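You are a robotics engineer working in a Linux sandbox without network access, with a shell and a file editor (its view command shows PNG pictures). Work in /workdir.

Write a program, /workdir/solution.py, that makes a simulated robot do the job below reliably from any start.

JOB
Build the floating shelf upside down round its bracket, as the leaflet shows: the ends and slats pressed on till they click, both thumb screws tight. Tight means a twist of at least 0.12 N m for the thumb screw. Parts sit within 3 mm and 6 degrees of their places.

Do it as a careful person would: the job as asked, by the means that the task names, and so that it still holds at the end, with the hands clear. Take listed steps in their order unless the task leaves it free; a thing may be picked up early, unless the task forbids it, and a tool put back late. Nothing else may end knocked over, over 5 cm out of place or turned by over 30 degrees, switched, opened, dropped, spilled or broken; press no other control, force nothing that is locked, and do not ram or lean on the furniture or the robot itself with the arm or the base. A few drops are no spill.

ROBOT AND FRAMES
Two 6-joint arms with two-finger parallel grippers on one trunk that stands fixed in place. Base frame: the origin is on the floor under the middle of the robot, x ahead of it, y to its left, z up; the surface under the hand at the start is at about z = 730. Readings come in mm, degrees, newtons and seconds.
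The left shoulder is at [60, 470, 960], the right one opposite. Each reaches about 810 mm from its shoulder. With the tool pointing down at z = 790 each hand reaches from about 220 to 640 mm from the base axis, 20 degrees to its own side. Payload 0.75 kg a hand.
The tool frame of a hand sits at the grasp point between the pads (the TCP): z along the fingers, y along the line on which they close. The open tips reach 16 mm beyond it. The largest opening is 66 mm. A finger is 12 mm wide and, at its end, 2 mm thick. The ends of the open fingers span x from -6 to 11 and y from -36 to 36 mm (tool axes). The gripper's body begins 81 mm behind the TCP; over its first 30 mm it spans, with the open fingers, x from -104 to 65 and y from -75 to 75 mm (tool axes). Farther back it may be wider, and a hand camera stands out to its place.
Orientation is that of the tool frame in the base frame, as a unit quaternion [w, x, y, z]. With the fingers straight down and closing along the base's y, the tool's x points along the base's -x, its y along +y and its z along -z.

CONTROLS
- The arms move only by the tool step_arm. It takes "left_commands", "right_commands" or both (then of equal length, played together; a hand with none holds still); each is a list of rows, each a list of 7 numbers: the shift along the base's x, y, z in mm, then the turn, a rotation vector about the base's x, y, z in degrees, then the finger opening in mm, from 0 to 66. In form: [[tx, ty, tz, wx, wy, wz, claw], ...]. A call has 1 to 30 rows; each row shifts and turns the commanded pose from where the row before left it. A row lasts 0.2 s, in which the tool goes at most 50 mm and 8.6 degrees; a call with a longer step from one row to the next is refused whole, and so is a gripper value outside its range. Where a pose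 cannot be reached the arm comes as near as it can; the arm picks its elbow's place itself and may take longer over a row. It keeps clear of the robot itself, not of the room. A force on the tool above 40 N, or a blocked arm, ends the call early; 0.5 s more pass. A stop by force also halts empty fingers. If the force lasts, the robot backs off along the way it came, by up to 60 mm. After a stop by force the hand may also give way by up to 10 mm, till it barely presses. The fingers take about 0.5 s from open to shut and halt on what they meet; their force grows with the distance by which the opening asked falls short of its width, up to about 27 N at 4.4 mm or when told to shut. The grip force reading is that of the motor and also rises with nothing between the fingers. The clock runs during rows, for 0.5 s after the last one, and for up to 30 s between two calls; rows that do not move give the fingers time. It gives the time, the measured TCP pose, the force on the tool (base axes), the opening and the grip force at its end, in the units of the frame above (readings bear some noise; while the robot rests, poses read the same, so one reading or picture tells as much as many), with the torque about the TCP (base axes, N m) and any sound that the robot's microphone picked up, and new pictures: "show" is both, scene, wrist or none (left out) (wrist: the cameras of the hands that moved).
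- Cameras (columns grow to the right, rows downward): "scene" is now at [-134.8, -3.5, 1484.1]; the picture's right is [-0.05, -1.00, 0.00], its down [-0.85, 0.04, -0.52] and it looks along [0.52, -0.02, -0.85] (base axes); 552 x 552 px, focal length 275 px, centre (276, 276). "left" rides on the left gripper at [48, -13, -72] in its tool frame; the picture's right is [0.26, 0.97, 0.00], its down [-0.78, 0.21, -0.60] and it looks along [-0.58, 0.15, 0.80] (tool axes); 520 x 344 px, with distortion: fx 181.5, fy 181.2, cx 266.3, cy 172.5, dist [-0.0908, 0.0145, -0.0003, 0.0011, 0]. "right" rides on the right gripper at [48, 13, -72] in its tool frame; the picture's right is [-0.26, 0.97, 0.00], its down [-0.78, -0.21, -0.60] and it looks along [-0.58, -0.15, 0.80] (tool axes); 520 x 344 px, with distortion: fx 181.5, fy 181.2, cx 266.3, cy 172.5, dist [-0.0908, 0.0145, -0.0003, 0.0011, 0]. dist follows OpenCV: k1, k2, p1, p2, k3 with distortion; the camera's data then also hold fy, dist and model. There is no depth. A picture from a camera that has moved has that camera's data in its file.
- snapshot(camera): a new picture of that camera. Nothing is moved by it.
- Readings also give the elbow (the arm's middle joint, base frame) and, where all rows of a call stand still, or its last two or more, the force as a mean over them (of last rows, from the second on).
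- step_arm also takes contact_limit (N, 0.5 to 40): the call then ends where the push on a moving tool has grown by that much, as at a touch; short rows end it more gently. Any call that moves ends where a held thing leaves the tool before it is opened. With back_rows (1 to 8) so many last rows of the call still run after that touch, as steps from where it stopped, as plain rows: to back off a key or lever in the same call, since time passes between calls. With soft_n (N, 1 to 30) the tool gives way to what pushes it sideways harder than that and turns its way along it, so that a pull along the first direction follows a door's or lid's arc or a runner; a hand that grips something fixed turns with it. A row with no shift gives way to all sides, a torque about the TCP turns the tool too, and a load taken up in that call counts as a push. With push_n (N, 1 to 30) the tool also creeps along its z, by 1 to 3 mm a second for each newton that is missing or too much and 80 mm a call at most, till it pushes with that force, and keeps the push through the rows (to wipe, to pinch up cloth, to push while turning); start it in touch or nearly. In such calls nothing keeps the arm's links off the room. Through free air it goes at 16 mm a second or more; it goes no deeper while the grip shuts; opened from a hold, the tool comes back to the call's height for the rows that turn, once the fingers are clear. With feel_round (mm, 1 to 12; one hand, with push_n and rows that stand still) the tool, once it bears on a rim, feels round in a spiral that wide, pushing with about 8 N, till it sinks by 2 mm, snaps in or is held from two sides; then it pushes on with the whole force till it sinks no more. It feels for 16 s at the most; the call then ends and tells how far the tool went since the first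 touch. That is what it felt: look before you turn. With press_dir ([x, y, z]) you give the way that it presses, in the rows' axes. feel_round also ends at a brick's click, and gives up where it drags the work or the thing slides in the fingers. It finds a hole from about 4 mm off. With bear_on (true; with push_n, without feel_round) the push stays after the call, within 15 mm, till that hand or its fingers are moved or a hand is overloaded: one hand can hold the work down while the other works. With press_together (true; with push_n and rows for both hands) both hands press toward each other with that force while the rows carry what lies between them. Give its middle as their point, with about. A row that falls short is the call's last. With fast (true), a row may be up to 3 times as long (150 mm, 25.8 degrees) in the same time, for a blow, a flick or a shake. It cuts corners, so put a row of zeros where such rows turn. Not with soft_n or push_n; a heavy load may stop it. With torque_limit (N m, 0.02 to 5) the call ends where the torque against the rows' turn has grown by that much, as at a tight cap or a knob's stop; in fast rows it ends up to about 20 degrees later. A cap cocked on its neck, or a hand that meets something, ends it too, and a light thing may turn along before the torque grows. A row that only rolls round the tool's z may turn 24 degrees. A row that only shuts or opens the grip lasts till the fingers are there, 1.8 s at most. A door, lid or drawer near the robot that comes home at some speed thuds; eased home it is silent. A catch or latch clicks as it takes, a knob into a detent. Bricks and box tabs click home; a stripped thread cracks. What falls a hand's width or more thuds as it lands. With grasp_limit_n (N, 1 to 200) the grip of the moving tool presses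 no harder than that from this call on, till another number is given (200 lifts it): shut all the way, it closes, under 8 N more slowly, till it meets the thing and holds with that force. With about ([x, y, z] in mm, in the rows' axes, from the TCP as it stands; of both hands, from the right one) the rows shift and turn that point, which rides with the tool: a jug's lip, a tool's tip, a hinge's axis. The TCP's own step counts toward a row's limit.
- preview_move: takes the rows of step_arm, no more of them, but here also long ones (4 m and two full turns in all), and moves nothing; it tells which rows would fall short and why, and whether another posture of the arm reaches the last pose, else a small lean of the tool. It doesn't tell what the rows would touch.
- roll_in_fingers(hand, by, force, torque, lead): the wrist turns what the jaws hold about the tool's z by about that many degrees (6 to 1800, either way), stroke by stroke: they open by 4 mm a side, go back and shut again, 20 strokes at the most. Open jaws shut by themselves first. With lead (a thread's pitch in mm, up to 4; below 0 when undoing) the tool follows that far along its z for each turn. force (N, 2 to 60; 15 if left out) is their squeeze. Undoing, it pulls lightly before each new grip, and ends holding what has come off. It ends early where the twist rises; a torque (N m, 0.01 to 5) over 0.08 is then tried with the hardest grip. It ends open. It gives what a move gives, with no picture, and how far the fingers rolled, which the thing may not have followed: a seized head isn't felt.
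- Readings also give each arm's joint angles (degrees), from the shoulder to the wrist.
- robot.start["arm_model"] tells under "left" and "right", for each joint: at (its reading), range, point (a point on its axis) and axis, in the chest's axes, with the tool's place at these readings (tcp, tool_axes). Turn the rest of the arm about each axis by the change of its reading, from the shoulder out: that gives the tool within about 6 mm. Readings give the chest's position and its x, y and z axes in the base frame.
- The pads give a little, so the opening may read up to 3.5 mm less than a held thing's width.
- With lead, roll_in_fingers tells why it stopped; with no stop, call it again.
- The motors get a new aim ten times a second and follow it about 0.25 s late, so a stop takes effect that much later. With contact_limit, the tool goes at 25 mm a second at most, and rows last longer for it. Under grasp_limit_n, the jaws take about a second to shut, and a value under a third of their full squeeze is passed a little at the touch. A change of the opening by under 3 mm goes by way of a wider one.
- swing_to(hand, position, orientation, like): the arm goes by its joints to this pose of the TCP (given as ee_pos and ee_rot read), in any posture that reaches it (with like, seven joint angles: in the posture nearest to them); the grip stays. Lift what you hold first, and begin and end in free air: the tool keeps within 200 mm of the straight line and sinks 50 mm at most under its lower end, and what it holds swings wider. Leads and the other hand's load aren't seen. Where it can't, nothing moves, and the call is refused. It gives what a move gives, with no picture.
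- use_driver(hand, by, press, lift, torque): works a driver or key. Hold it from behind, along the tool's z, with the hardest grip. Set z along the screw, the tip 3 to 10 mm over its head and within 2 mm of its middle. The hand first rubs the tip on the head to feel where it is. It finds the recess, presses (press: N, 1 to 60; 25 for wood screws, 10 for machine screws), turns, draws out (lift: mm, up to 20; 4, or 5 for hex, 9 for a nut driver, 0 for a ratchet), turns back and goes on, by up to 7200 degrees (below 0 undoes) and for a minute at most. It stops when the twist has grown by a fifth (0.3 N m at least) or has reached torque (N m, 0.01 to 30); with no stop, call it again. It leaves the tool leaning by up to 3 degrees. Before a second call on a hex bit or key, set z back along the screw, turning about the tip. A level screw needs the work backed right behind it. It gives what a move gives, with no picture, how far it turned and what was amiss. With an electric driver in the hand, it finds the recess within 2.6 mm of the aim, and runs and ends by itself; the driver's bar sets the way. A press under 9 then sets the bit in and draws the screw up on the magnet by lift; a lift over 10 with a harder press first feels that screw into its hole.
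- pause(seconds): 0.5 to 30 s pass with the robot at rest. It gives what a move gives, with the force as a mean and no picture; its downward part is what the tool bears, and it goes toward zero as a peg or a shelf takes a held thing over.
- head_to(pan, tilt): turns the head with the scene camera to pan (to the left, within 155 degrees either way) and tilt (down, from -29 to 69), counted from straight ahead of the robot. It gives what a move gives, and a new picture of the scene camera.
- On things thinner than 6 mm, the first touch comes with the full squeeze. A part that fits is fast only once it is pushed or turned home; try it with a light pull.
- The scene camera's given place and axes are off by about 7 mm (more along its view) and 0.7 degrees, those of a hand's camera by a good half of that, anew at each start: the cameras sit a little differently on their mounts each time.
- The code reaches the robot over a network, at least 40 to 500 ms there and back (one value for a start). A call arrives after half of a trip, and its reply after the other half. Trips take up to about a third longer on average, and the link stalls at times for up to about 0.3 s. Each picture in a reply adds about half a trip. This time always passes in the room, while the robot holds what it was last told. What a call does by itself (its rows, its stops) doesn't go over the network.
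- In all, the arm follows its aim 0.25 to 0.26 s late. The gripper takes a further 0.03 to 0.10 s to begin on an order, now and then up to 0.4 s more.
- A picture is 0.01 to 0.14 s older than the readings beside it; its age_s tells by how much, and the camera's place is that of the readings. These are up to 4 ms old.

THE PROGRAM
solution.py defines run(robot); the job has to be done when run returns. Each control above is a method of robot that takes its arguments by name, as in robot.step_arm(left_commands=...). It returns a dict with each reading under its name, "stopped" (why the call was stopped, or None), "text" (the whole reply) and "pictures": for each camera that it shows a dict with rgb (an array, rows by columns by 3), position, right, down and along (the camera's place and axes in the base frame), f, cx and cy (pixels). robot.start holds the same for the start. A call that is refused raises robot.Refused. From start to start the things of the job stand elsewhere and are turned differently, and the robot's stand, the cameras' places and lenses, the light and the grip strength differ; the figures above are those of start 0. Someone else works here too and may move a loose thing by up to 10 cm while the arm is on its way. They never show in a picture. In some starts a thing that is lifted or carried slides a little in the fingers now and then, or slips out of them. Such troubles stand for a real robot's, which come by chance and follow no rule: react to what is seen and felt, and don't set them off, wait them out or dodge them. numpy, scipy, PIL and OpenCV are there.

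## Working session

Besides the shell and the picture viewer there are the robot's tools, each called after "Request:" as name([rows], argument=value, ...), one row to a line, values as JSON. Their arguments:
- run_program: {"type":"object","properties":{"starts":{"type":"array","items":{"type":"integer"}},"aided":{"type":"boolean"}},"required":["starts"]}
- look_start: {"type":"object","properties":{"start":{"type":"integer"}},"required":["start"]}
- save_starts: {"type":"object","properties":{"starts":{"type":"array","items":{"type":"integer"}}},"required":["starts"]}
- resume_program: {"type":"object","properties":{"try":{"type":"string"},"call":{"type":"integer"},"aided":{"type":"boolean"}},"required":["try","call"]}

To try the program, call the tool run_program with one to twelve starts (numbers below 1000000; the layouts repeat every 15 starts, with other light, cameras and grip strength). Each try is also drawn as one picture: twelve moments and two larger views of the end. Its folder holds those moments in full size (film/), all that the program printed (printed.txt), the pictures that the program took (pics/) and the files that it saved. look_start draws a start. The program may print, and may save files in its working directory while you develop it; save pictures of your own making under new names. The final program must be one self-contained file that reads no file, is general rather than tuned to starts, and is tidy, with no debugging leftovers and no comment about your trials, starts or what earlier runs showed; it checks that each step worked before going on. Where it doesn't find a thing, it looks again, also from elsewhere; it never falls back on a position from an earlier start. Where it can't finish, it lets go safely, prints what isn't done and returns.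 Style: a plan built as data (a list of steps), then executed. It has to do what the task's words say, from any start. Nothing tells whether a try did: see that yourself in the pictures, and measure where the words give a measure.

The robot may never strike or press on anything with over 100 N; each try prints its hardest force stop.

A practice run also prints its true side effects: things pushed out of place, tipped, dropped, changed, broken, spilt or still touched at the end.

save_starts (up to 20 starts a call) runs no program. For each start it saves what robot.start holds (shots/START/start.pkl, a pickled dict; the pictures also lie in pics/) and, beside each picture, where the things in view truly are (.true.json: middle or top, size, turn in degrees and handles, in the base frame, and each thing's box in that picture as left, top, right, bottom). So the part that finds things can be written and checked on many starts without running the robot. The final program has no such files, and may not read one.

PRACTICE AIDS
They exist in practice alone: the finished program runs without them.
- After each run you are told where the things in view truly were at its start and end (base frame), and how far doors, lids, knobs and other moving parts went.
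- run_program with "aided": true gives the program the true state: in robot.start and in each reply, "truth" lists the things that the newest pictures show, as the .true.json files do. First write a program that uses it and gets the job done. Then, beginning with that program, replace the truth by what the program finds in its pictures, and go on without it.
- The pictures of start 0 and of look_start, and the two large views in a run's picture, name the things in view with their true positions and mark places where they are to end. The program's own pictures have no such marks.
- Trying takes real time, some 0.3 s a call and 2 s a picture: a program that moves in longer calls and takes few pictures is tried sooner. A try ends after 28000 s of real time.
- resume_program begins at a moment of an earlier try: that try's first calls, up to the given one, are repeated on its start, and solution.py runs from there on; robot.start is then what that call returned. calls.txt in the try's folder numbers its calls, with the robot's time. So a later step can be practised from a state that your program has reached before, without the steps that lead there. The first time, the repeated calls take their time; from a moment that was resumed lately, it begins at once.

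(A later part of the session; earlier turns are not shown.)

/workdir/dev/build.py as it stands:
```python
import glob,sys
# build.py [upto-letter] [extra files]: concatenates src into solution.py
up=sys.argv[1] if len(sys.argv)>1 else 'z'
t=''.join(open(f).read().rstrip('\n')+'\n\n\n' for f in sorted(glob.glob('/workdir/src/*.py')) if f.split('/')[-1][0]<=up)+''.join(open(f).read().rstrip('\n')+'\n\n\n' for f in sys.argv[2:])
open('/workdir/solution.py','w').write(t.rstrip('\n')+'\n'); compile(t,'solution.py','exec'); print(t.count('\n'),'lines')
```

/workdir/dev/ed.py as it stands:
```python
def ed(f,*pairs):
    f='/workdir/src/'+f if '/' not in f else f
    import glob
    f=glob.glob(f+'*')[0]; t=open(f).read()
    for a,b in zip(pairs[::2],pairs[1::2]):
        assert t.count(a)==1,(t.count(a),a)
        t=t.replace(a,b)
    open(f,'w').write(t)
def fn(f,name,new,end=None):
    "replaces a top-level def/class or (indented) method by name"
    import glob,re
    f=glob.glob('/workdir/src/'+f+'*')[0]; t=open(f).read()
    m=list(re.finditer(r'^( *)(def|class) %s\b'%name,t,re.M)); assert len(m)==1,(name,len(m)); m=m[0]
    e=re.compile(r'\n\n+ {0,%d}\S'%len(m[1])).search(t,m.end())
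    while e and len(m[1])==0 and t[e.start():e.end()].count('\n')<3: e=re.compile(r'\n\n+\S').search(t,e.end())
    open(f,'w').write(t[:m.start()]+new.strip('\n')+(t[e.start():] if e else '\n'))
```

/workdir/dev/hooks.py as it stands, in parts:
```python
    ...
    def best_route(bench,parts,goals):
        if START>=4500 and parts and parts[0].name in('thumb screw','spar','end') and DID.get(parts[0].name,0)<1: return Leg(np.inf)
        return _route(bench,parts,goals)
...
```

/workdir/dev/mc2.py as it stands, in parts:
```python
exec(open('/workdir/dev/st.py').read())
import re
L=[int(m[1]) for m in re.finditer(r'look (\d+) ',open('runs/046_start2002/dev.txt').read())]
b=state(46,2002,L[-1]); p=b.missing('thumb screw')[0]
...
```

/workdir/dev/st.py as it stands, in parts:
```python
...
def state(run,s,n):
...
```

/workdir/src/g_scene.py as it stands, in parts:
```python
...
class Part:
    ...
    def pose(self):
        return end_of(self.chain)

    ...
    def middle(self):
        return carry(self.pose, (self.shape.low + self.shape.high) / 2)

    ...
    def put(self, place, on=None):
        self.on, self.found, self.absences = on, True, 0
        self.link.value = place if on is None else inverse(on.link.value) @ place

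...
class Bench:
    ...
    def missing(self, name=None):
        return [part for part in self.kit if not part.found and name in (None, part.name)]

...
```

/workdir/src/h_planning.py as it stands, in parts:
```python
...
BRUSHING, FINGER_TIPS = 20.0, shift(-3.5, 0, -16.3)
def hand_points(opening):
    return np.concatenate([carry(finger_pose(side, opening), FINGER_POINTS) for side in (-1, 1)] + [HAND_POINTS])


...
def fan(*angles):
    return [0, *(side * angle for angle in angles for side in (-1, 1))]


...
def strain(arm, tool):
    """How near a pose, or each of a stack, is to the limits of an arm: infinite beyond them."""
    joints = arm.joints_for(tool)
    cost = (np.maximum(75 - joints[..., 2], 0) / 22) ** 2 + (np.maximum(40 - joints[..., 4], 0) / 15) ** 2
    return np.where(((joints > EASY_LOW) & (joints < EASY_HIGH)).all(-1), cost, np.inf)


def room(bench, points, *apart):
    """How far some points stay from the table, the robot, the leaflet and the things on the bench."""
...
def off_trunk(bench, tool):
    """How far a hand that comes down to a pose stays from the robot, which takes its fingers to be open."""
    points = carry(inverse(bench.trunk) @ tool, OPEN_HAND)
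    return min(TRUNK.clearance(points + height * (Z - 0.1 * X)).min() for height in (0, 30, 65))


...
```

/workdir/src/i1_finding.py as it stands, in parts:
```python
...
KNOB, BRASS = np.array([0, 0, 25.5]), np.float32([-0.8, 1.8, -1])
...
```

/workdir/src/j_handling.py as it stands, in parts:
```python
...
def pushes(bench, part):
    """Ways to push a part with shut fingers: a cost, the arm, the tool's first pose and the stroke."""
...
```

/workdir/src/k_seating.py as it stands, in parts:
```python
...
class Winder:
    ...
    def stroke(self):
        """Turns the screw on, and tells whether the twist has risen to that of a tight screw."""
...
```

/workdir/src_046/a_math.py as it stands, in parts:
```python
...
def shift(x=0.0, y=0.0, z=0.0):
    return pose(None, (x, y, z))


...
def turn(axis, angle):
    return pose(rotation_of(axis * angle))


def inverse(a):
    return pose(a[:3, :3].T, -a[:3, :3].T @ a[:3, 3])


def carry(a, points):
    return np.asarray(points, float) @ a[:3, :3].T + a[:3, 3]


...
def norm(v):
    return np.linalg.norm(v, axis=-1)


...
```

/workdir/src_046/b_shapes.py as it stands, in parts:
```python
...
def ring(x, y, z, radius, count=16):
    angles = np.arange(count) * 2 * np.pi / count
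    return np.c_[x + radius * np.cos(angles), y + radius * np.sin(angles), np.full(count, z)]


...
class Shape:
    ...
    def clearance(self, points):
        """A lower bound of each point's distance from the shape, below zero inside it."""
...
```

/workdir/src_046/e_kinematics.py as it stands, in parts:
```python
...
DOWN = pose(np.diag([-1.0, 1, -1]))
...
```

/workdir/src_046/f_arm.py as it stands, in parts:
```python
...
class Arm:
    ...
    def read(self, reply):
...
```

```bash
cd /workdir; export OMP_NUM_THREADS=1 OPENBLAS_NUM_THREADS=1; cat > dev/mc3.py <<'E'
exec(open('/workdir/dev/st.py').read())
import re
L=[int(m[1]) for m in re.finditer(r'look (\d+) ',open('runs/046_start2002/dev.txt').read())]
b=state(46,2002,L[-1]); p=b.missing('thumb screw')[0]
print(b.board.pose[:3,3], (inverse(b.board.pose)@b.panel.pose)[:3,3])
for x,y,fl,a in [(90,20,739,83),(192,304,730,298),(78,221,739,45),(194,298,730,117),(107,68,739,14),(174,295,739,118),(90,69,739,171),(186,265,730,106),(183,335,730,0),(183,335,730,30)]:
    spot=carry(b.board.pose,(x,y,0)); p.put(shift(*spot[:2],fl+11.2)@turn(Z,a)@turn(Y,90)@shift(*-KNOB))
    points, hand = carry(p.pose, p.shape.points), hand_points(0)
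    floor, steps = points[:, 2].min(), np.arange(0, 200, 2)[:, None]
    points = points[points[:, 2] > floor + 3]
    print(x,y,a,'now room',round(room(b,points,p),1))
    for way in ring(0,0,0,1,8):
        rooms = [room(b, points + reach * way + 9 * Z * (reach == 35), p) for reach in (10, 20, 30, 35)]
        out=[]
        for height in (3,7,12,17):
            spots = np.r_[p.middle[:2], floor + height] - steps * way
            near = p.shape.clearance(carry(inverse(p.pose), spots))
            start = spots[np.flatnonzero(near < 8).max()]
            tools = np.array([shift(*start) @ turn(Z, roll) @ turn(Y, lean) @ turn(X,l2) @ DOWN @ FINGER_TIPS for roll in range(0, 360, 30) for lean in (0, 20, -20,35,-35) for l2 in (0,25,-25)])
            best=-99;n=0
            for arm in b.arms:
                costs = strain(arm, tools) + strain(arm, shift(*35 * way) @ tools)
                n+=np.isfinite(costs).sum()
                for k in np.argsort(costs)[:min(np.isfinite(costs).sum(), 30)]:
                    held = carry(tools[k], hand)
                    best=max(best,min(room(b, held), *(room(b, held + reach * way, p) for reach in (15, 30))))
            out.append((n,round(best,1)))
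        print('  ',way.round(1)[:2],np.round(rooms,1),out)
E
timeout 500 python dev/mc3.py 2>&1 | tail -100
```

```text
[485.06 -93.66 739.  ] [16.27 32.33  0.  ]
90 20 83 now room 3.1
   [1. 0.] [ 4.2  4.2  4.2 13.2] [(np.int64(35), np.float64(-3.8)), (np.int64(37), np.float64(-3.9)), (np.int64(39), np.float64(-3.9)), (np.int64(40), np.float64(-3.9))]
   [0.7 0.7] [ 4.2  4.2  4.2 13.2] [(np.int64(31), np.float64(-3.9)), (np.int64(33), np.float64(-3.9)), (np.int64(35), np.float64(-3.8)), (np.int64(34), np.float64(-3.7))]
   [0. 1.] [2.3 1.5 0.7 0.3] [(np.int64(38), np.float64(-3.9)), (np.int64(41), np.float64(-3.2)), (np.int64(42), np.float64(-2.1)), (np.int64(44), np.float64(-0.6))]
   [-0.7  0.7] [-3.9 -3.9 -3.6 -3.9] [(np.int64(42), np.float64(-3.9)), (np.int64(43), np.float64(-3.9)), (np.int64(43), np.float64(-3.9)), (np.int64(46), np.float64(-3.9))]
   [-1.  0.] [-4.  -3.7 -3.2 -1. ] [(np.int64(36), np.float64(-3.9)), (np.int64(37), np.float64(-3.8)), (np.int64(38), np.float64(-3.8)), (np.int64(40), np.float64(-3.8))]
   [-0.7 -0.7] [-3.  -3.9 -3.8 -3.4] [(np.int64(27), np.float64(-3.9)), (np.int64(29), np.float64(-3.9)), (np.int64(30), np.float64(-3.4)), (np.int64(33), np.float64(-3.4))]
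   [-0. -1.] [3.9 4.2 4.2 5.9] [(np.int64(37), np.float64(-4.0)), (np.int64(39), np.float64(-3.9)), (np.int64(39), np.float64(-3.9)), (np.int64(41), np.float64(-3.8))]
   [ 0.7 -0.7] [ 4.2  4.2  4.2 13.2] [(np.int64(43), np.float64(-3.9)), (np.int64(43), np.float64(-3.9)), (np.int64(43), np.float64(-3.9)), (np.int64(44), np.float64(-3.9))]
192 304 298 now room 2.4
   [1. 0.] [ 4.2  4.2  4.2 13.2] [(np.int64(16), np.float64(-4.5)), (np.int64(19), np.float64(-2.1)), (np.int64(20), np.float64(-1.1)), (np.int64(21), np.float64(3.2))]
   [0.7 0.7] [ 4.2  4.2  4.2 13.2] [(np.int64(26), np.float64(-4.9)), (np.int64(28), np.float64(-2.0)), (np.int64(31), np.float64(0.1)), (np.int64(33), np.float64(1.8))]
   [0. 1.] [2.1 1.9 1.7 6. ] [(np.int64(25), np.float64(-0.9)), (np.int64(28), np.float64(0.7)), (np.int64(28), np.float64(2.7)), (np.int64(30), np.float64(3.9))]
   [-0.7  0.7] [-1.4 -4.2 -4.2 -4.2] [(np.int64(14), np.float64(-4.5)), (np.int64(17), np.float64(-4.5)), (np.int64(23), np.float64(-0.7)), (np.int64(23), np.float64(1.4))]
   [-1.  0.] [ -3.1  -4.2  -5.4 -11.7] [(np.int64(22), np.float64(-5.5)), (np.int64(22), np.float64(-3.0)), (np.int64(22), np.float64(-1.1)), (np.int64(24), np.float64(1.9))]
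   [-0.7 -0.7] [-1.1 -4.2 -4.2 -3. ] [(np.int64(30), np.float64(-4.4)), (np.int64(32), np.float64(-3.0)), (np.int64(32), np.float64(0.1)), (np.int64(34), np.float64(1.2))]
   [-0. -1.] [2.6 2.9 3.1 6.7] [(np.int64(26), np.float64(-0.7)), (np.int64(30), np.float64(2.6)), (np.int64(31), np.float64(4.7)), (np.int64(32), np.float64(5.6))]
   [ 0.7 -0.7] [ 4.2  4.2  4.2 13.2] [(np.int64(20), np.float64(-7.0)), (np.int64(23), np.float64(-6.1)), (np.int64(27), np.float64(-2.4)), (np.int64(28), np.float64(-0.0))]
78 221 45 now room 0.8
   [1. 0.] [1.6 2.4 4.2 7.6] [(np.int64(49), np.float64(0.0)), (np.int64(51), np.float64(3.0)), (np.int64(52), np.float64(4.7)), (np.int64(52), np.float64(5.9))]
   [0.7 0.7] [ 4.2  4.2  4.2 13.2] [(np.int64(55), np.float64(-3.1)), (np.int64(56), np.float64(-4.2)), (np.int64(57), np.float64(-4.4)), (np.int64(58), np.float64(-4.7))]
   [0. 1.] [ 4.2  4.2  4.2 13.2] [(np.int64(52), np.float64(-1.8)), (np.int64(54), np.float64(-1.0)), (np.int64(54), np.float64(-2.0)), (np.int64(56), np.float64(0.0))]
   [-0.7  0.7] [ 4.2  4.2  4.2 13.2] [(np.int64(47), np.float64(-3.8)), (np.int64(47), np.float64(-2.2)), (np.int64(49), np.float64(-1.5)), (np.int64(50), np.float64(0.4))]
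   [-1.  0.] [ 0.  -0.8 -1.6 -2. ] [(np.int64(48), np.float64(0.3)), (np.int64(50), np.float64(2.7)), (np.int64(51), np.float64(3.6)), (np.int64(51), np.float64(3.3))]
   [-0.7 -0.7] [-3.6 -4.4 -6.7 -7. ] [(np.int64(56), np.float64(0.7)), (np.int64(55), np.float64(3.7)), (np.int64(55), np.float64(3.8)), (np.int64(55), np.float64(3.8))]
   [-0. -1.] [-3.6 -3.6 -6.7 -3.9] [(np.int64(52), np.float64(2.4)), (np.int64(53), np.float64(5.1)), (np.int64(55), np.float64(5.3)), (np.int64(56), np.float64(4.2))]
   [ 0.7 -0.7] [-3.6 -2.8 -3.2 -0.6] [(np.int64(46), np.float64(0.7)), (np.int64(47), np.float64(2.7)), (np.int64(50), np.float64(2.8)), (np.int64(51), np.float64(2.9))]
194 298 117 now room 4.2
   [1. 0.] [ 4.2  4.2  4.2 13.2] [(np.int64(10), np.float64(-4.5)), (np.int64(10), np.float64(-3.3)), (np.int64(14), np.float64(-0.8)), (np.int64(15), np.float64(2.0))]
   [0.7 0.7] [ 4.2  4.2  4.2 13.2] [(np.int64(16), np.float64(0.3)), (np.int64(16), np.float64(1.2)), (np.int64(16), np.float64(2.4)), (np.int64(16), np.float64(3.2))]
   [0. 1.] [4.2 4.2 4.2 7. ] [(np.int64(15), np.float64(0.1)), (np.int64(14), np.float64(2.4)), (np.int64(14), np.float64(4.5)), (np.int64(18), np.float64(6.7))]
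   [-0.7  0.7] [-0.1 -4.2 -4.2  0.1] [(np.int64(6), np.float64(-2.2)), (np.int64(6), np.float64(-1.9)), (np.int64(7), np.float64(1.6)), (np.int64(9), np.float64(5.4))]
   [-1.  0.] [-2.2 -4.2 -4.2 -9.5] [(np.int64(14), np.float64(-7.3)), (np.int64(13), np.float64(-4.0)), (np.int64(14), np.float64(-2.8)), (np.int64(15), np.float64(-1.0))]
   [-0.7 -0.7] [ 0.2 -4.2 -4.2  1.3] [(np.int64(16), np.float64(-3.8)), (np.int64(16), np.float64(-1.5)), (np.int64(16), np.float64(1.3)), (np.int64(18), np.float64(3.9))]
   [-0. -1.] [4.2 4.2 4.2 8. ] [(np.int64(16), np.float64(0.7)), (np.int64(17), np.float64(3.5)), (np.int64(20), np.float64(5.2)), (np.int64(20), np.float64(5.6))]
   [ 0.7 -0.7] [ 4.2  4.2  4.2 13.2] [(np.int64(11), np.float64(-4.3)), (np.int64(14), np.float64(-2.3)), (np.int64(14), np.float64(0.6)), (np.int64(15), np.float64(2.6))]
107 68 14 now room 3.7
   [1. 0.] [ 4.2  4.2  4.2 13.2] [(np.int64(16), np.float64(-3.9)), (np.int64(16), np.float64(-3.9)), (np.int64(18), np.float64(-3.9)), (np.int64(18), np.float64(-3.9))]
   [0.7 0.7] [ 4.2  4.2  4.2 13.2] [(np.int64(9), np.float64(-4.5)), (np.int64(19), np.float64(-4.0)), (np.int64(21), np.float64(-3.9)), (np.int64(22), np.float64(-3.9))]
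   [0. 1.] [2.9 2.1 1.3 0.9] [(np.int64(18), np.float64(-3.9)), (np.int64(18), np.float64(-3.9)), (np.int64(18), np.float64(-3.6)), (np.int64(18), np.float64(-3.5))]
   [-0.7  0.7] [-3.3 -1.2 -2.8 -4. ] [(np.int64(21), np.float64(-3.9)), (np.int64(22), np.float64(-3.9)), (np.int64(24), np.float64(-3.8)), (np.int64(24), np.float64(-3.7))]
   [-1.  0.] [-2.9 -1.2 -3.8 -3.8] [(np.int64(12), np.float64(-4.2)), (np.int64(14), np.float64(-3.9)), (np.int64(17), np.float64(-3.9)), (np.int64(18), np.float64(-3.8))]
   [-0.7 -0.7] [-2.6 -1.2 -1.2 -2.8] [(np.int64(7), np.float64(-5.1)), (np.int64(10), np.float64(-4.3)), (np.int64(12), np.float64(-3.9)), (np.int64(13), np.float64(-3.7))]
   [-0. -1.] [4.2 4.2 4.2 6.5] [(np.int64(18), np.float64(-4.0)), (np.int64(18), np.float64(-4.0)), (np.int64(18), np.float64(-3.7)), (np.int64(20), np.float64(-2.7))]
   [ 0.7 -0.7] [ 4.2  4.2  4.2 13.2] [(np.int64(21), np.float64(-3.9)), (np.int64(22), np.float64(-3.9)), (np.int64(24), np.float64(-3.7)), (np.int64(25), np.float64(-3.5))]
174 295 118 now room 4.2
   [1. 0.] [ 4.2  7.8 13.2 21.7] [(np.int64(21), np.float64(-9.0)), (np.int64(23), np.float64(-8.5)), (np.int64(24), np.float64(-5.4)), (np.int64(26), np.float64(-2.5))]
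   [0.7 0.7] [ 4.2  4.2  8.  13.2] [(np.int64(26), np.float64(-2.6)), (np.int64(28), np.float64(-1.5)), (np.int64(28), np.float64(0.6)), (np.int64(31), np.float64(2.0))]
   [0. 1.] [4.2 4.2 4.2 4.6] [(np.int64(29), np.float64(0.1)), (np.int64(29), np.float64(1.3)), (np.int64(29), np.float64(4.2)), (np.int64(29), np.float64(5.8))]
   [-0.7  0.7] [ -1.8  -9.  -11.7 -10.8] [(np.int64(18), np.float64(-2.1)), (np.int64(18), np.float64(0.6)), (np.int64(19), np.float64(2.4)), (np.int64(21), np.float64(4.2))]
   [-1.  0.] [ -4.5 -11.7 -11.7 -10.8] [(np.int64(28), np.float64(-10.9)), (np.int64(26), np.float64(-7.0)), (np.int64(29), np.float64(-4.7)), (np.int64(31), np.float64(-4.1))]
   [-0.7 -0.7] [-1.4 -8.4 -7.5 -4.5] [(np.int64(28), np.float64(-2.6)), (np.int64(30), np.float64(-1.2)), (np.int64(30), np.float64(2.4)), (np.int64(31), np.float64(2.9))]
   [-0. -1.] [4.2 4.2 4.2 6.4] [(np.int64(29), np.float64(2.0)), (np.int64(32), np.float64(3.6)), (np.int64(34), np.float64(5.0)), (np.int64(34), np.float64(5.5))]
   [ 0.7 -0.7] [ 4.2  4.2  8.8 14.2] [(np.int64(25), np.float64(-7.0)), (np.int64(25), np.float64(-5.4)), (np.int64(27), np.float64(-3.2)), (np.int64(28), np.float64(-1.1))]
90 69 171 now room 4.2
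   [1. 0.] [ 4.2  4.2  4.2 13.2] [(np.int64(16), np.float64(-3.9)), (np.int64(16), np.float64(-3.9)), (np.int64(17), np.float64(-3.9)), (np.int64(17), np.float64(-3.9))]
   [0.7 0.7] [ 4.2  4.2  4.2 13.2] [(np.int64(13), np.float64(-3.9)), (np.int64(20), np.float64(-4.0)), (np.int64(21), np.float64(-3.9)), (np.int64(22), np.float64(-3.9))]
   [0. 1.] [4.2 3.6 2.8 2.4] [(np.int64(18), np.float64(-4.0)), (np.int64(18), np.float64(-3.9)), (np.int64(18), np.float64(-3.8)), (np.int64(18), np.float64(-1.9))]
   [-0.7  0.7] [-2.3 -2.  -3.  -4.8] [(np.int64(20), np.float64(-3.9)), (np.int64(20), np.float64(-3.9)), (np.int64(21), np.float64(-3.8)), (np.int64(22), np.float64(-3.7))]
   [-1.  0.] [-4.  -3.7 -2.   1.9] [(np.int64(10), np.float64(-4.0)), (np.int64(12), np.float64(-3.8)), (np.int64(14), np.float64(-3.7)), (np.int64(17), np.float64(-3.5))]
   [-0.7 -0.7] [-1.2 -2.  -3.2 -3.2] [(np.int64(17), np.float64(-4.0)), (np.int64(20), np.float64(-3.9)), (np.int64(21), np.float64(-3.9)), (np.int64(21), np.float64(-3.8))]
   [-0. -1.] [4.2 4.2 4.2 8. ] [(np.int64(18), np.float64(-4.4)), (np.int64(18), np.float64(-3.9)), (np.int64(18), np.float64(-3.8)), (np.int64(18), np.float64(-2.4))]
   [ 0.7 -0.7] [ 4.2  4.2  4.2 13.2] [(np.int64(20), np.float64(-3.9)), (np.int64(21), np.float64(-3.9)), (np.int64(22), np.float64(-3.9)), (np.int64(22), np.float64(-3.9))]
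186 265 106 now room -0.7
   [1. 0.] [ 4.2  4.2  4.2 13.2] [(np.int64(5), np.float64(-6.1)), (np.int64(6), np.float64(-4.4)), (np.int64(9), np.float64(-0.9)), (np.int64(9), np.float64(0.1))]
   [0.7 0.7] [ 4.2  4.2  4.2 13.2] [(np.int64(11), np.float64(-3.4)), (np.int64(12), np.float64(-0.9)), (np.int64(12), np.float64(0.9)), (np.int64(15), np.float64(3.5))]
   [0. 1.] [-1.  -1.  -1.   4.2] [(np.int64(9), np.float64(-0.5)), (np.int64(10), np.float64(1.3)), (np.int64(10), np.float64(2.7)), (np.int64(11), np.float64(3.9))]
   [-0.7  0.7] [-4.2 -4.2 -4.2 -7.7] [(np.int64(6), np.float64(-6.6)), (np.int64(6), np.float64(-2.2)), (np.int64(6), np.float64(-1.1)), (np.int64(10), np.float64(2.1))]
   [-1.  0.] [-4.2 -4.2 -4.2 -2.2] [(np.int64(9), np.float64(-5.2)), (np.int64(9), np.float64(-4.4)), (np.int64(9), np.float64(-1.0)), (np.int64(10), np.float64(0.2))]
   [-0.7 -0.7] [-4.2 -4.2 -4.2  4.2] [(np.int64(12), np.float64(-3.5)), (np.int64(12), np.float64(-3.0)), (np.int64(15), np.float64(0.4)), (np.int64(15), np.float64(3.4))]
   [-0. -1.] [-0.5 -0.2  0.   4.2] [(np.int64(10), np.float64(-0.9)), (np.int64(10), np.float64(1.7)), (np.int64(11), np.float64(2.8)), (np.int64(15), np.float64(3.9))]
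   [ 0.7 -0.7] [ 4.2  4.2  4.2 13.2] [(np.int64(9), np.float64(-9.5)), (np.int64(9), np.float64(-7.8)), (np.int64(9), np.float64(-4.9)), (np.int64(10), np.float64(-2.3))]
183 335 0 now room -0.2
   [1. 0.] [-0.2  2.4  4.2 13.2] [(np.int64(35), np.float64(-10.6)), (np.int64(36), np.float64(-10.9)), (np.int64(37), np.float64(-11.1)), (np.int64(38), np.float64(-11.2))]
   [0.7 0.7] [-0.2 -0.2  3.1  8.8] [(np.int64(38), np.float64(-8.0)), (np.int64(39), np.float64(-7.4)), (np.int64(40), np.float64(-6.0)), (np.int64(40), np.float64(-3.1))]
   [0. 1.] [-0.2 -0.2 -0.2  0.4] [(np.int64(39), np.float64(-4.5)), (np.int64(40), np.float64(-3.3)), (np.int64(41), np.float64(-0.5)), (np.int64(42), np.float64(1.2))]
   [-0.7  0.7] [-4.6 -4.6 -4.6 -8. ] [(np.int64(31), np.float64(-7.6)), (np.int64(32), np.float64(-5.1)), (np.int64(33), np.float64(-3.3)), (np.int64(36), np.float64(-1.0))]
   [-1.  0.] [ -4.6  -4.6  -8.9 -11.7] [(np.int64(31), np.float64(-8.7)), (np.int64(33), np.float64(-6.3)), (np.int64(35), np.float64(-4.7)), (np.int64(35), np.float64(-3.1))]
   [-0.7 -0.7] [-4.6 -4.6 -4.6 -9.2] [(np.int64(38), np.float64(-7.4)), (np.int64(38), np.float64(-4.2)), (np.int64(40), np.float64(-1.9)), (np.int64(40), np.float64(-0.9))]
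   [-0. -1.] [-0.2 -0.2 -0.2  2. ] [(np.int64(38), np.float64(-4.4)), (np.int64(40), np.float64(-3.3)), (np.int64(41), np.float64(-0.6)), (np.int64(43), np.float64(1.2))]
   [ 0.7 -0.7] [-0.2 -0.2  4.2  8.8] [(np.int64(30), np.float64(-8.0)), (np.int64(34), np.float64(-7.8)), (np.int64(36), np.float64(-6.0)), (np.int64(36), np.float64(-3.1))]
183 335 30 now room -1.8
   [1. 0.] [-0.2  4.2  4.2 13.2] [(np.int64(28), np.float64(-9.7)), (np.int64(33), np.float64(-10.9)), (np.int64(34), np.float64(-10.3)), (np.int64(35), np.float64(-6.7))]
   [0.7 0.7] [-0.2 -0.2  4.2  9.7] [(np.int64(38), np.float64(-9.7)), (np.int64(39), np.float64(-10.7)), (np.int64(40), np.float64(-9.0)), (np.int64(41), np.float64(-6.8))]
   [0. 1.] [-2.  -2.3 -2.5  2.9] [(np.int64(40), np.float64(-4.0)), (np.int64(41), np.float64(-2.0)), (np.int64(41), np.float64(0.3)), (np.int64(44), np.float64(1.4))]
   [-0.7  0.7] [ -4.2  -4.6  -5.1 -11.7] [(np.int64(32), np.float64(-8.5)), (np.int64(33), np.float64(-5.7)), (np.int64(35), np.float64(-4.0)), (np.int64(36), np.float64(-2.8))]
   [-1.  0.] [ -4.6  -4.6 -10.7 -11.7] [(np.int64(25), np.float64(-7.7)), (np.int64(27), np.float64(-4.0)), (np.int64(29), np.float64(-1.8)), (np.int64(32), np.float64(0.7))]
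   [-0.7 -0.7] [ -4.2  -4.6  -4.6 -11.7] [(np.int64(37), np.float64(-5.9)), (np.int64(38), np.float64(-4.2)), (np.int64(38), np.float64(-1.8)), (np.int64(39), np.float64(0.6))]
   [-0. -1.] [-1.5 -1.3 -1.   4.2] [(np.int64(37), np.float64(-4.3)), (np.int64(38), np.float64(-2.0)), (np.int64(41), np.float64(0.3)), (np.int64(41), np.float64(1.9))]
   [ 0.7 -0.7] [-0.2  0.2  4.2 10.5] [(np.int64(30), np.float64(-8.5)), (np.int64(31), np.float64(-6.8)), (np.int64(32), np.float64(-4.0)), (np.int64(35), np.float64(-2.8))]
```

```bash
cd /workdir; export OMP_NUM_THREADS=1 OPENBLAS_NUM_THREADS=1; cat > /tmp/e.py <<'E'
exec(open('/workdir/dev/ed.py').read())
fn('j_','pushes','''def pushes(bench, part):
    """Ways to push a part with shut fingers: a cost, the arm, the tool's first pose and the stroke."""
    points, hand = carry(part.pose, part.shape.points), hand_points(0)
    floor, steps = points[:, 2].min(), np.arange(0, 200, 2)[:, None]
    points = points[points[:, 2] > floor + 3]
    leans = np.array([turn(Z, roll) @ turn(Y, ahead) @ turn(X, aside) @ DOWN @ FINGER_TIPS
                      for roll, ahead, aside in itertools.product(range(0, 360, 30), fan(20, 35), fan(25))])
    for way, height in itertools.product(ring(0, 0, 0, 1, 12), (4, 9, 15)):
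        spots = np.r_[part.middle[:2], floor + height] - steps * way
        near = part.shape.clearance(carry(inverse(part.pose), spots))
        rooms = [room(bench, points + reach * way + 9 * Z * (reach == 35), part) for reach in (10, 20, 30, 35)]
        if near.min() < 0 and min(rooms) > -3:
            tools = shift(*spots[np.flatnonzero(near < 12).max()]) @ leans
            remoteness = norm(carry(inverse(bench.board.pose), part.middle + 35 * way) * (2, 1, 0)) / 12
            for arm in bench.arms:
                costs = strain(arm, tools) + strain(arm, shift(*45 * way) @ tools)
                for k in bench.random.permutation(np.flatnonzero(np.isfinite(costs)))[:14]:
                    skin = carry(tools[k], hand)
                    if (free := room(bench, skin)) > 0.5 and off_trunk(bench, tools[k]) > 0.3:
                        if (free := min(free, *(room(bench, skin + reach * way, part) for reach in (15, 30, 45)))) > 0.5:
                            cost = costs[k] / 2 + 6 / free + remoteness + height / 4 - min(rooms[-1], 12) / 2
                            yield cost + bench.random.uniform(0, 3), arm, tools[k], 45 * way
''')
E
python /tmp/e.py; python dev/build.py z dev/hooks.py; timeout 500 python dev/mc2.py
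```

```text
3156 lines
90 20 83 none 0.5s
192 304 298 17 0.4s 40.9 left [ -0. -45.   0.] [ 0.   30.   -1.99] 148.39166941774508
78 221 45 39 0.7s 24.2 left [-45.   0.   0.] [32.    0.   -1.99] 160.00000000000057
194 298 117 36 0.5s 40.5 left [ -0. -45.   0.] [ 0.   30.   -1.99] 148.39166941774508
107 68 14 none 0.4s
174 295 118 21 0.5s 38.3 left [ -0. -45.   0.] [ 0.   30.   -1.99] 155.00000000000094
90 69 171 none 0.7s
186 265 106 8 0.3s 40.9 left [ -0. -45.   0.] [ 0.   28.    4.01] 148.39166941774508
183 335 0 none 0.2s
183 335 30 1 0.3s 49.6 left [ -0. -45.   0.] [ 0.   26.    4.01] 160.00000000000057
```

```bash
cd /workdir; cp -r src src_048
```

```text
(no output)
```

Request:
run_program(starts=[4000,4001,4500,225,226,230,232,238], aided=true)

```text
start 4000: the program ran to its end; ended at 1811 s after 986 calls; force stops 0; side effects: none; picture: runs/048_start4000/film.png
truly, at the start (base frame, mm): notched rib middle [370.0, 270.0, 757.0], turned -87.0 degrees; notched rib middle [349.0, 185.0, 757.0], turned 91.0 degrees; notched rib middle [378.0, 366.0, 757.0], turned -93.0 degrees; long spar middle [475.0, 215.0, 755.0], turned 0.0 degrees; wall bracket middle [441.0, -4.0, 751.0], turned -90.0 degrees; shelf end piece middle [490.0, 253.0, 758.0], turned -102.0 degrees; shelf end piece middle [515.0, 345.0, 758.0], turned -88.0 degrees; plain slat middle [475.0, -338.0, 754.0], turned 0.0 degrees; drilled slat middle [475.0, -248.0, 754.0], turned 0.0 degrees; thumb screw middle [696.0, 369.0, 745.0], turned 42.0 degrees; thumb screw middle [329.0, 146.0, 754.0], turned -98.0 degrees; floating shelf parts board middle [475.0, 0.0, 746.0], turned -90.0 degrees; shelf top panel middle [574.0, 0.0, 763.0], turned -90.0 degrees
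truly, at the end (base frame, mm): long spar middle [474.0, -25.0, 765.0], turned -89.0 degrees; wall bracket middle [469.0, -25.0, 764.0], turned -90.0 degrees; shelf end piece middle [476.0, -188.0, 768.0], turned 91.0 degrees; shelf end piece middle [473.0, 138.0, 768.0], turned -90.0 degrees; plain slat middle [502.0, -25.0, 784.0], turned 91.0 degrees; drilled slat middle [446.0, -25.0, 784.0], turned -89.0 degrees; thumb screw middle [445.0, 85.0, 783.0], turned 50.0 degrees; thumb screw middle [448.0, -135.0, 783.0], turned 50.0 degrees; round foot middle [570.0, -495.0, 739.0], turned -90.0 degrees; finial collar middle [570.0, -575.0, 735.0], turned -90.0 degrees; ball bead middle [570.0, -665.0, 744.0], turned -90.0 degrees; tapered stem middle [660.0, -495.0, 741.0], turned -90.0 degrees; candle cup middle [660.0, -575.0, 747.0], turned -90.0 degrees
Could not set the plain slat on its dowels: the plain slat is not where it was
The shelf is built, and both thumb screws are tight.

start 4001: the program ran to its end; ended at 1929 s after 1058 calls; force stops 0; side effects: none; picture: runs/048_start4001/film.png
truly, at the start (base frame, mm): notched rib middle [320.0, 170.0, 757.0], turned -87.0 degrees; notched rib middle [324.0, 218.0, 757.0], turned -90.0 degrees; notched rib middle [482.0, 293.0, 757.0], turned -77.0 degrees; long spar middle [425.0, 115.0, 755.0], turned 0.0 degrees; wall bracket middle [323.0, -100.0, 754.0], turned -90.0 degrees; shelf end piece middle [465.0, 185.0, 758.0], turned -92.0 degrees; shelf end piece middle [465.0, 245.0, 758.0], turned -88.0 degrees; plain slat middle [425.0, -438.0, 754.0], turned 0.0 degrees; drilled slat middle [425.0, -348.0, 754.0], turned 0.0 degrees; thumb screw middle [649.0, 252.0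, 745.0], turned -99.0 degrees; thumb screw middle [569.0, 195.0, 758.0], turned -90.0 degrees; floating shelf parts board middle [425.0, -100.0, 746.0], turned -90.0 degrees; shelf top panel middle [524.0, -100.0, 763.0], turned -90.0 degrees
truly, at the end (base frame, mm): long spar middle [432.0, -76.0, 765.0], turned -89.0 degrees; wall bracket middle [427.0, -75.0, 764.0], turned -89.0 degrees; shelf end piece middle [434.0, -239.0, 768.0], turned -89.0 degrees; plain slat middle [460.0, -75.0, 784.0], turned -89.0 degrees; drilled slat middle [404.0, -76.0, 784.0], turned 91.0 degrees; thumb screw middle [405.0, -186.0, 783.0], turned -131.0 degrees; thumb screw middle [402.0, 34.0, 783.0], turned 18.0 degrees; round foot middle [520.0, -595.0, 739.0], turned -90.0 degrees; finial collar middle [520.0, -675.0, 735.0], turned -90.0 degrees; tapered stem middle [610.0, -595.0, 741.0], turned -90.0 degrees; candle cup middle [610.0, -675.0, 747.0], turned -90.0 degrees
Could not find the parts: not found: thumb screw
Could not set the drilled slat on its dowels: flipped on purpose
Could not set the drilled slat on its dowels: the right arm was stopped: stopped in row 6 (right hand): the held thing left the tool; the commanded pose is now the measured one
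The shelf is built, and both thumb screws are tight.

start 4500: the program ran to its end; ended at 1923 s after 956 calls; force stops 0; side effects: none; picture: runs/048_start4500/film.png
truly, at the start (base frame, mm): notched rib middle [412.0, 195.0, 757.0], turned -92.0 degrees; notched rib middle [304.0, 247.0, 757.0], turned -4.0 degrees; notched rib middle [352.0, 295.0, 757.0], turned -175.0 degrees; long spar middle [425.0, 165.0, 755.0], turned 0.0 degrees; wall bracket middle [323.0, -50.0, 754.0], turned -90.0 degrees; shelf end piece middle [459.0, 255.0, 758.0], turned 96.0 degrees; shelf end piece middle [465.0, 295.0, 758.0], turned -88.0 degrees; plain slat middle [425.0, -388.0, 754.0], turned 0.0 degrees; drilled slat middle [425.0, -298.0, 754.0], turned 0.0 degrees; thumb screw middle [436.0, 348.0, 754.0], turned -176.0 degrees; thumb screw middle [418.0, -34.0, 754.0], turned -84.0 degrees; floating shelf parts board middle [425.0, -50.0, 746.0], turned -90.0 degrees; shelf top panel middle [524.0, -50.0, 763.0], turned -90.0 degrees
truly, at the end (base frame, mm): wall bracket middle [436.0, -40.0, 764.0], turned -93.0 degrees; shelf end piece middle [431.0, -202.0, 768.0], turned 87.0 degrees; shelf end piece middle [449.0, 124.0, 768.0], turned 87.0 degrees; plain slat middle [468.0, -41.0, 784.0], turned -93.0 degrees; drilled slat middle [412.0, -38.0, 784.0], turned -93.0 degrees; thumb screw middle [406.0, -147.0, 783.0], turned -12.0 degrees; thumb screw middle [419.0, 72.0, 783.0], turned -40.0 degrees; round foot middle [520.0, -545.0, 739.0], turned -90.0 degrees; finial collar middle [520.0, -625.0, 735.0], turned -90.0 degrees; ball bead middle [520.0, -715.0, 744.0], turned -90.0 degrees; tapered stem middle [610.0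, -545.0, 741.0], turned -90.0 degrees; candle cup middle [610.0, -625.0, 747.0], turned -90.0 degrees
Could not set the spar across the ribs: no hand can bring the spar to its place
Could not set the spar across the ribs: no hand can bring the spar to its place
Could not set the right end on its dowels: no hand can bring the end to its place
Could not set the right end on its dowels: no hand can bring the end to its place
Could not put the right thumb screw in: no hand can bring the thumb screw to its place
Could not put the right thumb screw in: no hand can bring the thumb screw to its place
The shelf is built, and both thumb screws are tight.

start 225: the program ran to its end; ended at 1360 s after 772 calls; force stops 0; side effects: none; picture: runs/048_start225/film.png
truly, at the start (base frame, mm): notched rib middle [412.0, 195.0, 757.0], turned -92.0 degrees; notched rib middle [304.0, 247.0, 757.0], turned -4.0 degrees; notched rib middle [352.0, 295.0, 757.0], turned -175.0 degrees; long spar middle [425.0, 165.0, 755.0], turned 0.0 degrees; wall bracket middle [323.0, -50.0, 754.0], turned -90.0 degrees; shelf end piece middle [459.0, 255.0, 758.0], turned 96.0 degrees; shelf end piece middle [465.0, 295.0, 758.0], turned -88.0 degrees; plain slat middle [425.0, -388.0, 754.0], turned 0.0 degrees; drilled slat middle [425.0, -298.0, 754.0], turned 0.0 degrees; thumb screw middle [436.0, 348.0, 754.0], turned -176.0 degrees; thumb screw middle [418.0, -34.0, 754.0], turned -84.0 degrees; floating shelf parts board middle [425.0, -50.0, 746.0], turned -90.0 degrees; shelf top panel middle [524.0, -50.0, 763.0], turned -90.0 degrees
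truly, at the end (base frame, mm): long spar middle [420.0, -43.0, 765.0], turned -87.0 degrees; wall bracket middle [415.0, -43.0, 764.0], turned -87.0 degrees; shelf end piece middle [428.0, -206.0, 768.0], turned 93.0 degrees; plain slat middle [448.0, -41.0, 784.0], turned -87.0 degrees; drilled slat middle [392.0, -44.0, 784.0], turned -87.0 degrees; thumb screw middle [397.0, -154.0, 783.0], turned -7.0 degrees; thumb screw middle [387.0, 66.0, 783.0], turned 28.0 degrees; round foot middle [520.0, -545.0, 739.0], turned -90.0 degrees; finial collar middle [520.0, -625.0, 735.0], turned -90.0 degrees; ball bead middle [520.0, -715.0, 744.0], turned -90.0 degrees; tapered stem middle [610.0, -545.0, 741.0], turned -90.0 degrees; candle cup middle [610.0, -625.0, 747.0], turned -90.0 degrees
The shelf is built, and both thumb screws are tight.

start 226: the program ran to its end; ended at 1530 s after 761 calls; force stops 0; side effects: none; picture: runs/048_start226/film.png
truly, at the start (base frame, mm): notched rib middle [415.0, 118.0, 757.0], turned 180.0 degrees; notched rib middle [324.0, 368.0, 757.0], turned -90.0 degrees; notched rib middle [305.0, 402.0, 757.0], turned -91.0 degrees; long spar middle [425.0, 265.0, 755.0], turned 0.0 degrees; wall bracket middle [323.0, 50.0, 754.0], turned -90.0 degrees; shelf end piece middle [318.0, 329.0, 758.0], turned -90.0 degrees; shelf end piece middle [465.0, 395.0, 758.0], turned -88.0 degrees; plain slat middle [425.0, -288.0, 754.0], turned 0.0 degrees; drilled slat middle [425.0, -198.0, 754.0], turned 0.0 degrees; thumb screw middle [414.0, 232.0, 754.0], turned 92.0 degrees; thumb screw middle [513.0, 439.0, 754.0], turned -55.0 degrees; floating shelf parts board middle [425.0, 50.0, 746.0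], turned -90.0 degrees; shelf top panel middle [524.0, 50.0, 763.0], turned -90.0 degrees; floating shelf leaflet middle [752.0, 94.0, 863.0], turned -96.0 degrees
truly, at the end (base frame, mm): long spar middle [435.0, 19.0, 765.0], turned 95.0 degrees; wall bracket middle [431.0, 19.0, 764.0], turned -85.0 degrees; shelf end piece middle [450.0, -143.0, 768.0], turned -85.0 degrees; shelf end piece middle [421.0, 182.0, 768.0], turned -85.0 degrees; plain slat middle [463.0, 22.0, 784.0], turned -85.0 degrees; drilled slat middle [408.0, 17.0, 784.0], turned -85.0 degrees; thumb screw middle [398.0, 127.0, 783.0], turned -158.0 degrees; thumb screw middle [417.0, -92.0, 783.0], turned -63.0 degrees; finial collar middle [520.0, -525.0, 735.0], turned -90.0 degrees; round foot middle [520.0, -445.0, 739.0], turned -90.0 degrees; ball bead middle [520.0, -615.0, 744.0], turned -90.0 degrees; spacer ring middle [520.0, -695.0, 734.0], turned -90.0 degrees; candle cup middle [610.0, -525.0, 747.0], turned -90.0 degrees; tapered stem middle [610.0, -445.0, 741.0], turned -90.0 degrees
The shelf is built, and both thumb screws are tight.

start 230: the program ran to its end; ended at 1021 s after 429 calls; force stops 0; side effects: none; picture: runs/048_start230/film.png
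truly, at the start (base frame, mm): notched rib middle [474.0, 41.0, 757.0], turned -162.0 degrees; notched rib middle [280.0, 69.0, 736.0], turned -119.0 degrees; notched rib middle [391.0, 353.0, 757.0], turned 86.0 degrees; long spar middle [475.0, 215.0, 755.0], turned 0.0 degrees; wall bracket middle [373.0, 0.0, 754.0], turned -90.0 degrees; shelf end piece middle [515.0, 285.0, 758.0], turned -92.0 degrees; shelf end piece middle [515.0, 345.0, 758.0], turned -88.0 degrees; plain slat middle [475.0, -338.0, 754.0], turned 0.0 degrees; drilled slat middle [475.0, -248.0, 754.0], turned 0.0 degrees; thumb screw middle [465.0, 405.0, 743.0], turned -159.0 degrees; thumb screw middle [656.0, 198.0, 745.0], turned 4.0 degrees; floating shelf parts board middle [475.0, 0.0, 746.0], turned -90.0 degrees; shelf top panel middle [574.0, 0.0, 763.0], turned -90.0 degrees
truly, at the end (base frame, mm): notched rib middle [354.0, 287.0, 757.0], turned 90.0 degrees; notched rib middle [280.0, 69.0, 736.0], turned -119.0 degrees; notched rib middle [391.0, 353.0, 757.0], turned 86.0 degrees; long spar middle [475.0, 215.0, 755.0], turned 0.0 degrees; wall bracket middle [365.0, -1.0, 754.0], turned -91.0 degrees; shelf end piece middle [515.0, 285.0, 758.0], turned -92.0 degrees; shelf end piece middle [515.0, 345.0, 758.0], turned -88.0 degrees; plain slat middle [475.0, -338.0, 754.0], turned 0.0 degrees; drilled slat middle [475.0, -248.0, 754.0], turned 0.0 degrees; thumb screw middle [465.0, 405.0, 743.0], turned -159.0 degrees; thumb screw middle [656.0, 198.0, 745.0], turned 4.0 degrees; round foot middle [570.0, -495.0, 739.0], turned -90.0 degrees; finial collar middle [570.0, -575.0, 735.0], turned -90.0 degrees; ball bead middle [570.0, -665.0, 744.0], turned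 -90.0 degrees
Could not find the parts: not found: rib, spar, end, thumb screw
Could not find the parts: not found: thumb screw
Could not slide the panel within reach of both hands: no hand can slide the panel
Could not slide the panel within reach of both hands: no hand can slide the panel
Could not slide the panel within reach of both hands: no hand can slide the panel
Could not slide the panel within reach of both hands: no hand can slide the panel
Could not slide the panel within reach of both hands: no hand can slide the panel
Could not slide the panel within reach of both hands: no hand can slide the panel
Could not slide the panel within reach of both hands: no hand can slide the panel
Could not slide the panel within reach of both hands: no hand can slide the panel
Not done: slide the panel within reach of both hands; set the right rib in its groove; set the middle rib in its groove; set the left rib in its groove; set the spar across the ribs; set the right end on its dowels; press the right end till it clicks; set the left end on its dowels; press the left end till it clicks; slide the bracket through the spar; line the bracket up; set the plain slat on its dowels; press the plain slat till it clicks; set the drilled slat on its dowels; press the drilled slat till it clicks; push the bracket flush; put the right thumb screw in; tighten the right thumb screw; put the left thumb screw in; tighten the left thumb screw

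start 232: the program ran to its end; ended at 1903 s after 1095 calls; force stops 0; side effects: none; picture: runs/048_start232/film.png
truly, at the start (base frame, mm): notched rib middle [381.0, 175.0, 757.0], turned 118.0 degrees; notched rib middle [371.0, 240.0, 757.0], turned 89.0 degrees; notched rib middle [404.0, 278.0, 757.0], turned -92.0 degrees; long spar middle [475.0, 115.0, 755.0], turned 0.0 degrees; wall bracket middle [376.0, -70.0, 754.0], turned -93.0 degrees; shelf end piece middle [547.0, 161.0, 758.0], turned 86.0 degrees; shelf end piece middle [515.0, 245.0, 758.0], turned -88.0 degrees; plain slat middle [475.0, -438.0, 754.0], turned 0.0 degrees; drilled slat middle [475.0, -348.0, 754.0], turned 0.0 degrees; thumb screw middle [645.0, 294.0, 754.0], turned 131.0 degrees; floating shelf parts board middle [475.0, -100.0, 746.0], turned -90.0 degrees; shelf top panel middle [574.0, -100.0, 763.0], turned -90.0 degrees
truly, at the end (base frame, mm): wall bracket middle [486.0, -67.0, 764.0], turned -93.0 degrees; shelf end piece middle [482.0, -230.0, 768.0], turned -93.0 degrees; shelf end piece middle [500.0, 96.0, 768.0], turned -94.0 degrees; plain slat middle [519.0, -69.0, 784.0], turned -93.0 degrees; drilled slat middle [463.0, -66.0, 784.0], turned -93.0 degrees; thumb screw middle [679.0, 200.0, 738.0], turned -124.0 degrees; thumb screw middle [457.0, -175.0, 783.0], turned -162.0 degrees; round foot middle [570.0, -595.0, 739.0], turned -90.0 degrees; finial collar middle [570.0, -675.0, 735.0], turned -90.0 degrees; tapered stem middle [660.0, -595.0, 741.0], turned -90.0 degrees
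Could not put the right thumb screw in: the fingers missed the thumb screw
Could not put the right thumb screw in: there is no room for the fingers round the thumb screw
Could not put the left thumb screw in: no hand can bring the thumb screw to its place
Could not put the left thumb screw in: no hand can bring the thumb screw to its place
Could not put the left thumb screw in: no hand can bring the thumb screw to its place
Could not put the left thumb screw in: the fingers missed the thumb screw
Could not put the left thumb screw in: the fingers missed the thumb screw
Could not put the left thumb screw in: the fingers missed the thumb screw
Could not put the left thumb screw in: the thumb screw is not where it was
Could not put the left thumb screw in: no hand can bring the thumb screw to its place
Not done: put the left thumb screw in; tighten the left thumb screw

start 238: the program ran to its end; ended at 1786 s after 1245 calls; force stops 0; side effects: none; picture: runs/048_start238/film.png
truly, at the start (base frame, mm): notched rib middle [304.0, 120.0, 757.0], turned 9.0 degrees; notched rib middle [322.0, 218.0, 757.0], turned 111.0 degrees; notched rib middle [378.0, 266.0, 757.0], turned -93.0 degrees; long spar middle [460.0, 56.0, 755.0], turned -93.0 degrees; wall bracket middle [373.0, -100.0, 754.0], turned -90.0 degrees; shelf end piece middle [525.0, 287.0, 758.0], turned -95.0 degrees; shelf end piece middle [547.0, 207.0, 758.0], turned 72.0 degrees; plain slat middle [475.0, -438.0, 754.0], turned 0.0 degrees; drilled slat middle [475.0, -348.0, 754.0], turned 0.0 degrees; thumb screw middle [605.0, 148.0, 754.0], turned -9.0 degrees; thumb screw middle [638.0, 299.0, 754.0], turned -89.0 degrees; floating shelf parts board middle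 [475.0, -100.0, 746.0], turned -90.0 degrees; shelf top panel middle [574.0, -100.0, 763.0], turned -90.0 degrees
truly, at the end (base frame, mm): long spar middle [478.0, -51.0, 765.0], turned -89.0 degrees; wall bracket middle [473.0, -52.0, 764.0], turned -89.0 degrees; shelf end piece middle [481.0, -214.0, 768.0], turned -89.0 degrees; shelf end piece middle [475.0, 112.0, 768.0], turned 91.0 degrees; plain slat middle [506.0, -51.0, 784.0], turned -89.0 degrees; drilled slat middle [450.0, -52.0, 784.0], turned -89.0 degrees; thumb screw middle [448.0, 58.0, 783.0], turned 98.0 degrees; thumb screw middle [452.0, -162.0, 783.0], turned -23.0 degrees; round foot middle [570.0, -595.0, 739.0], turned -90.0 degrees; finial collar middle [570.0, -675.0, 735.0], turned -90.0 degrees
Could not slide the bracket through the spar: the bracket's arms did not go through the windows
The shelf is built, and both thumb screws are tight.
```

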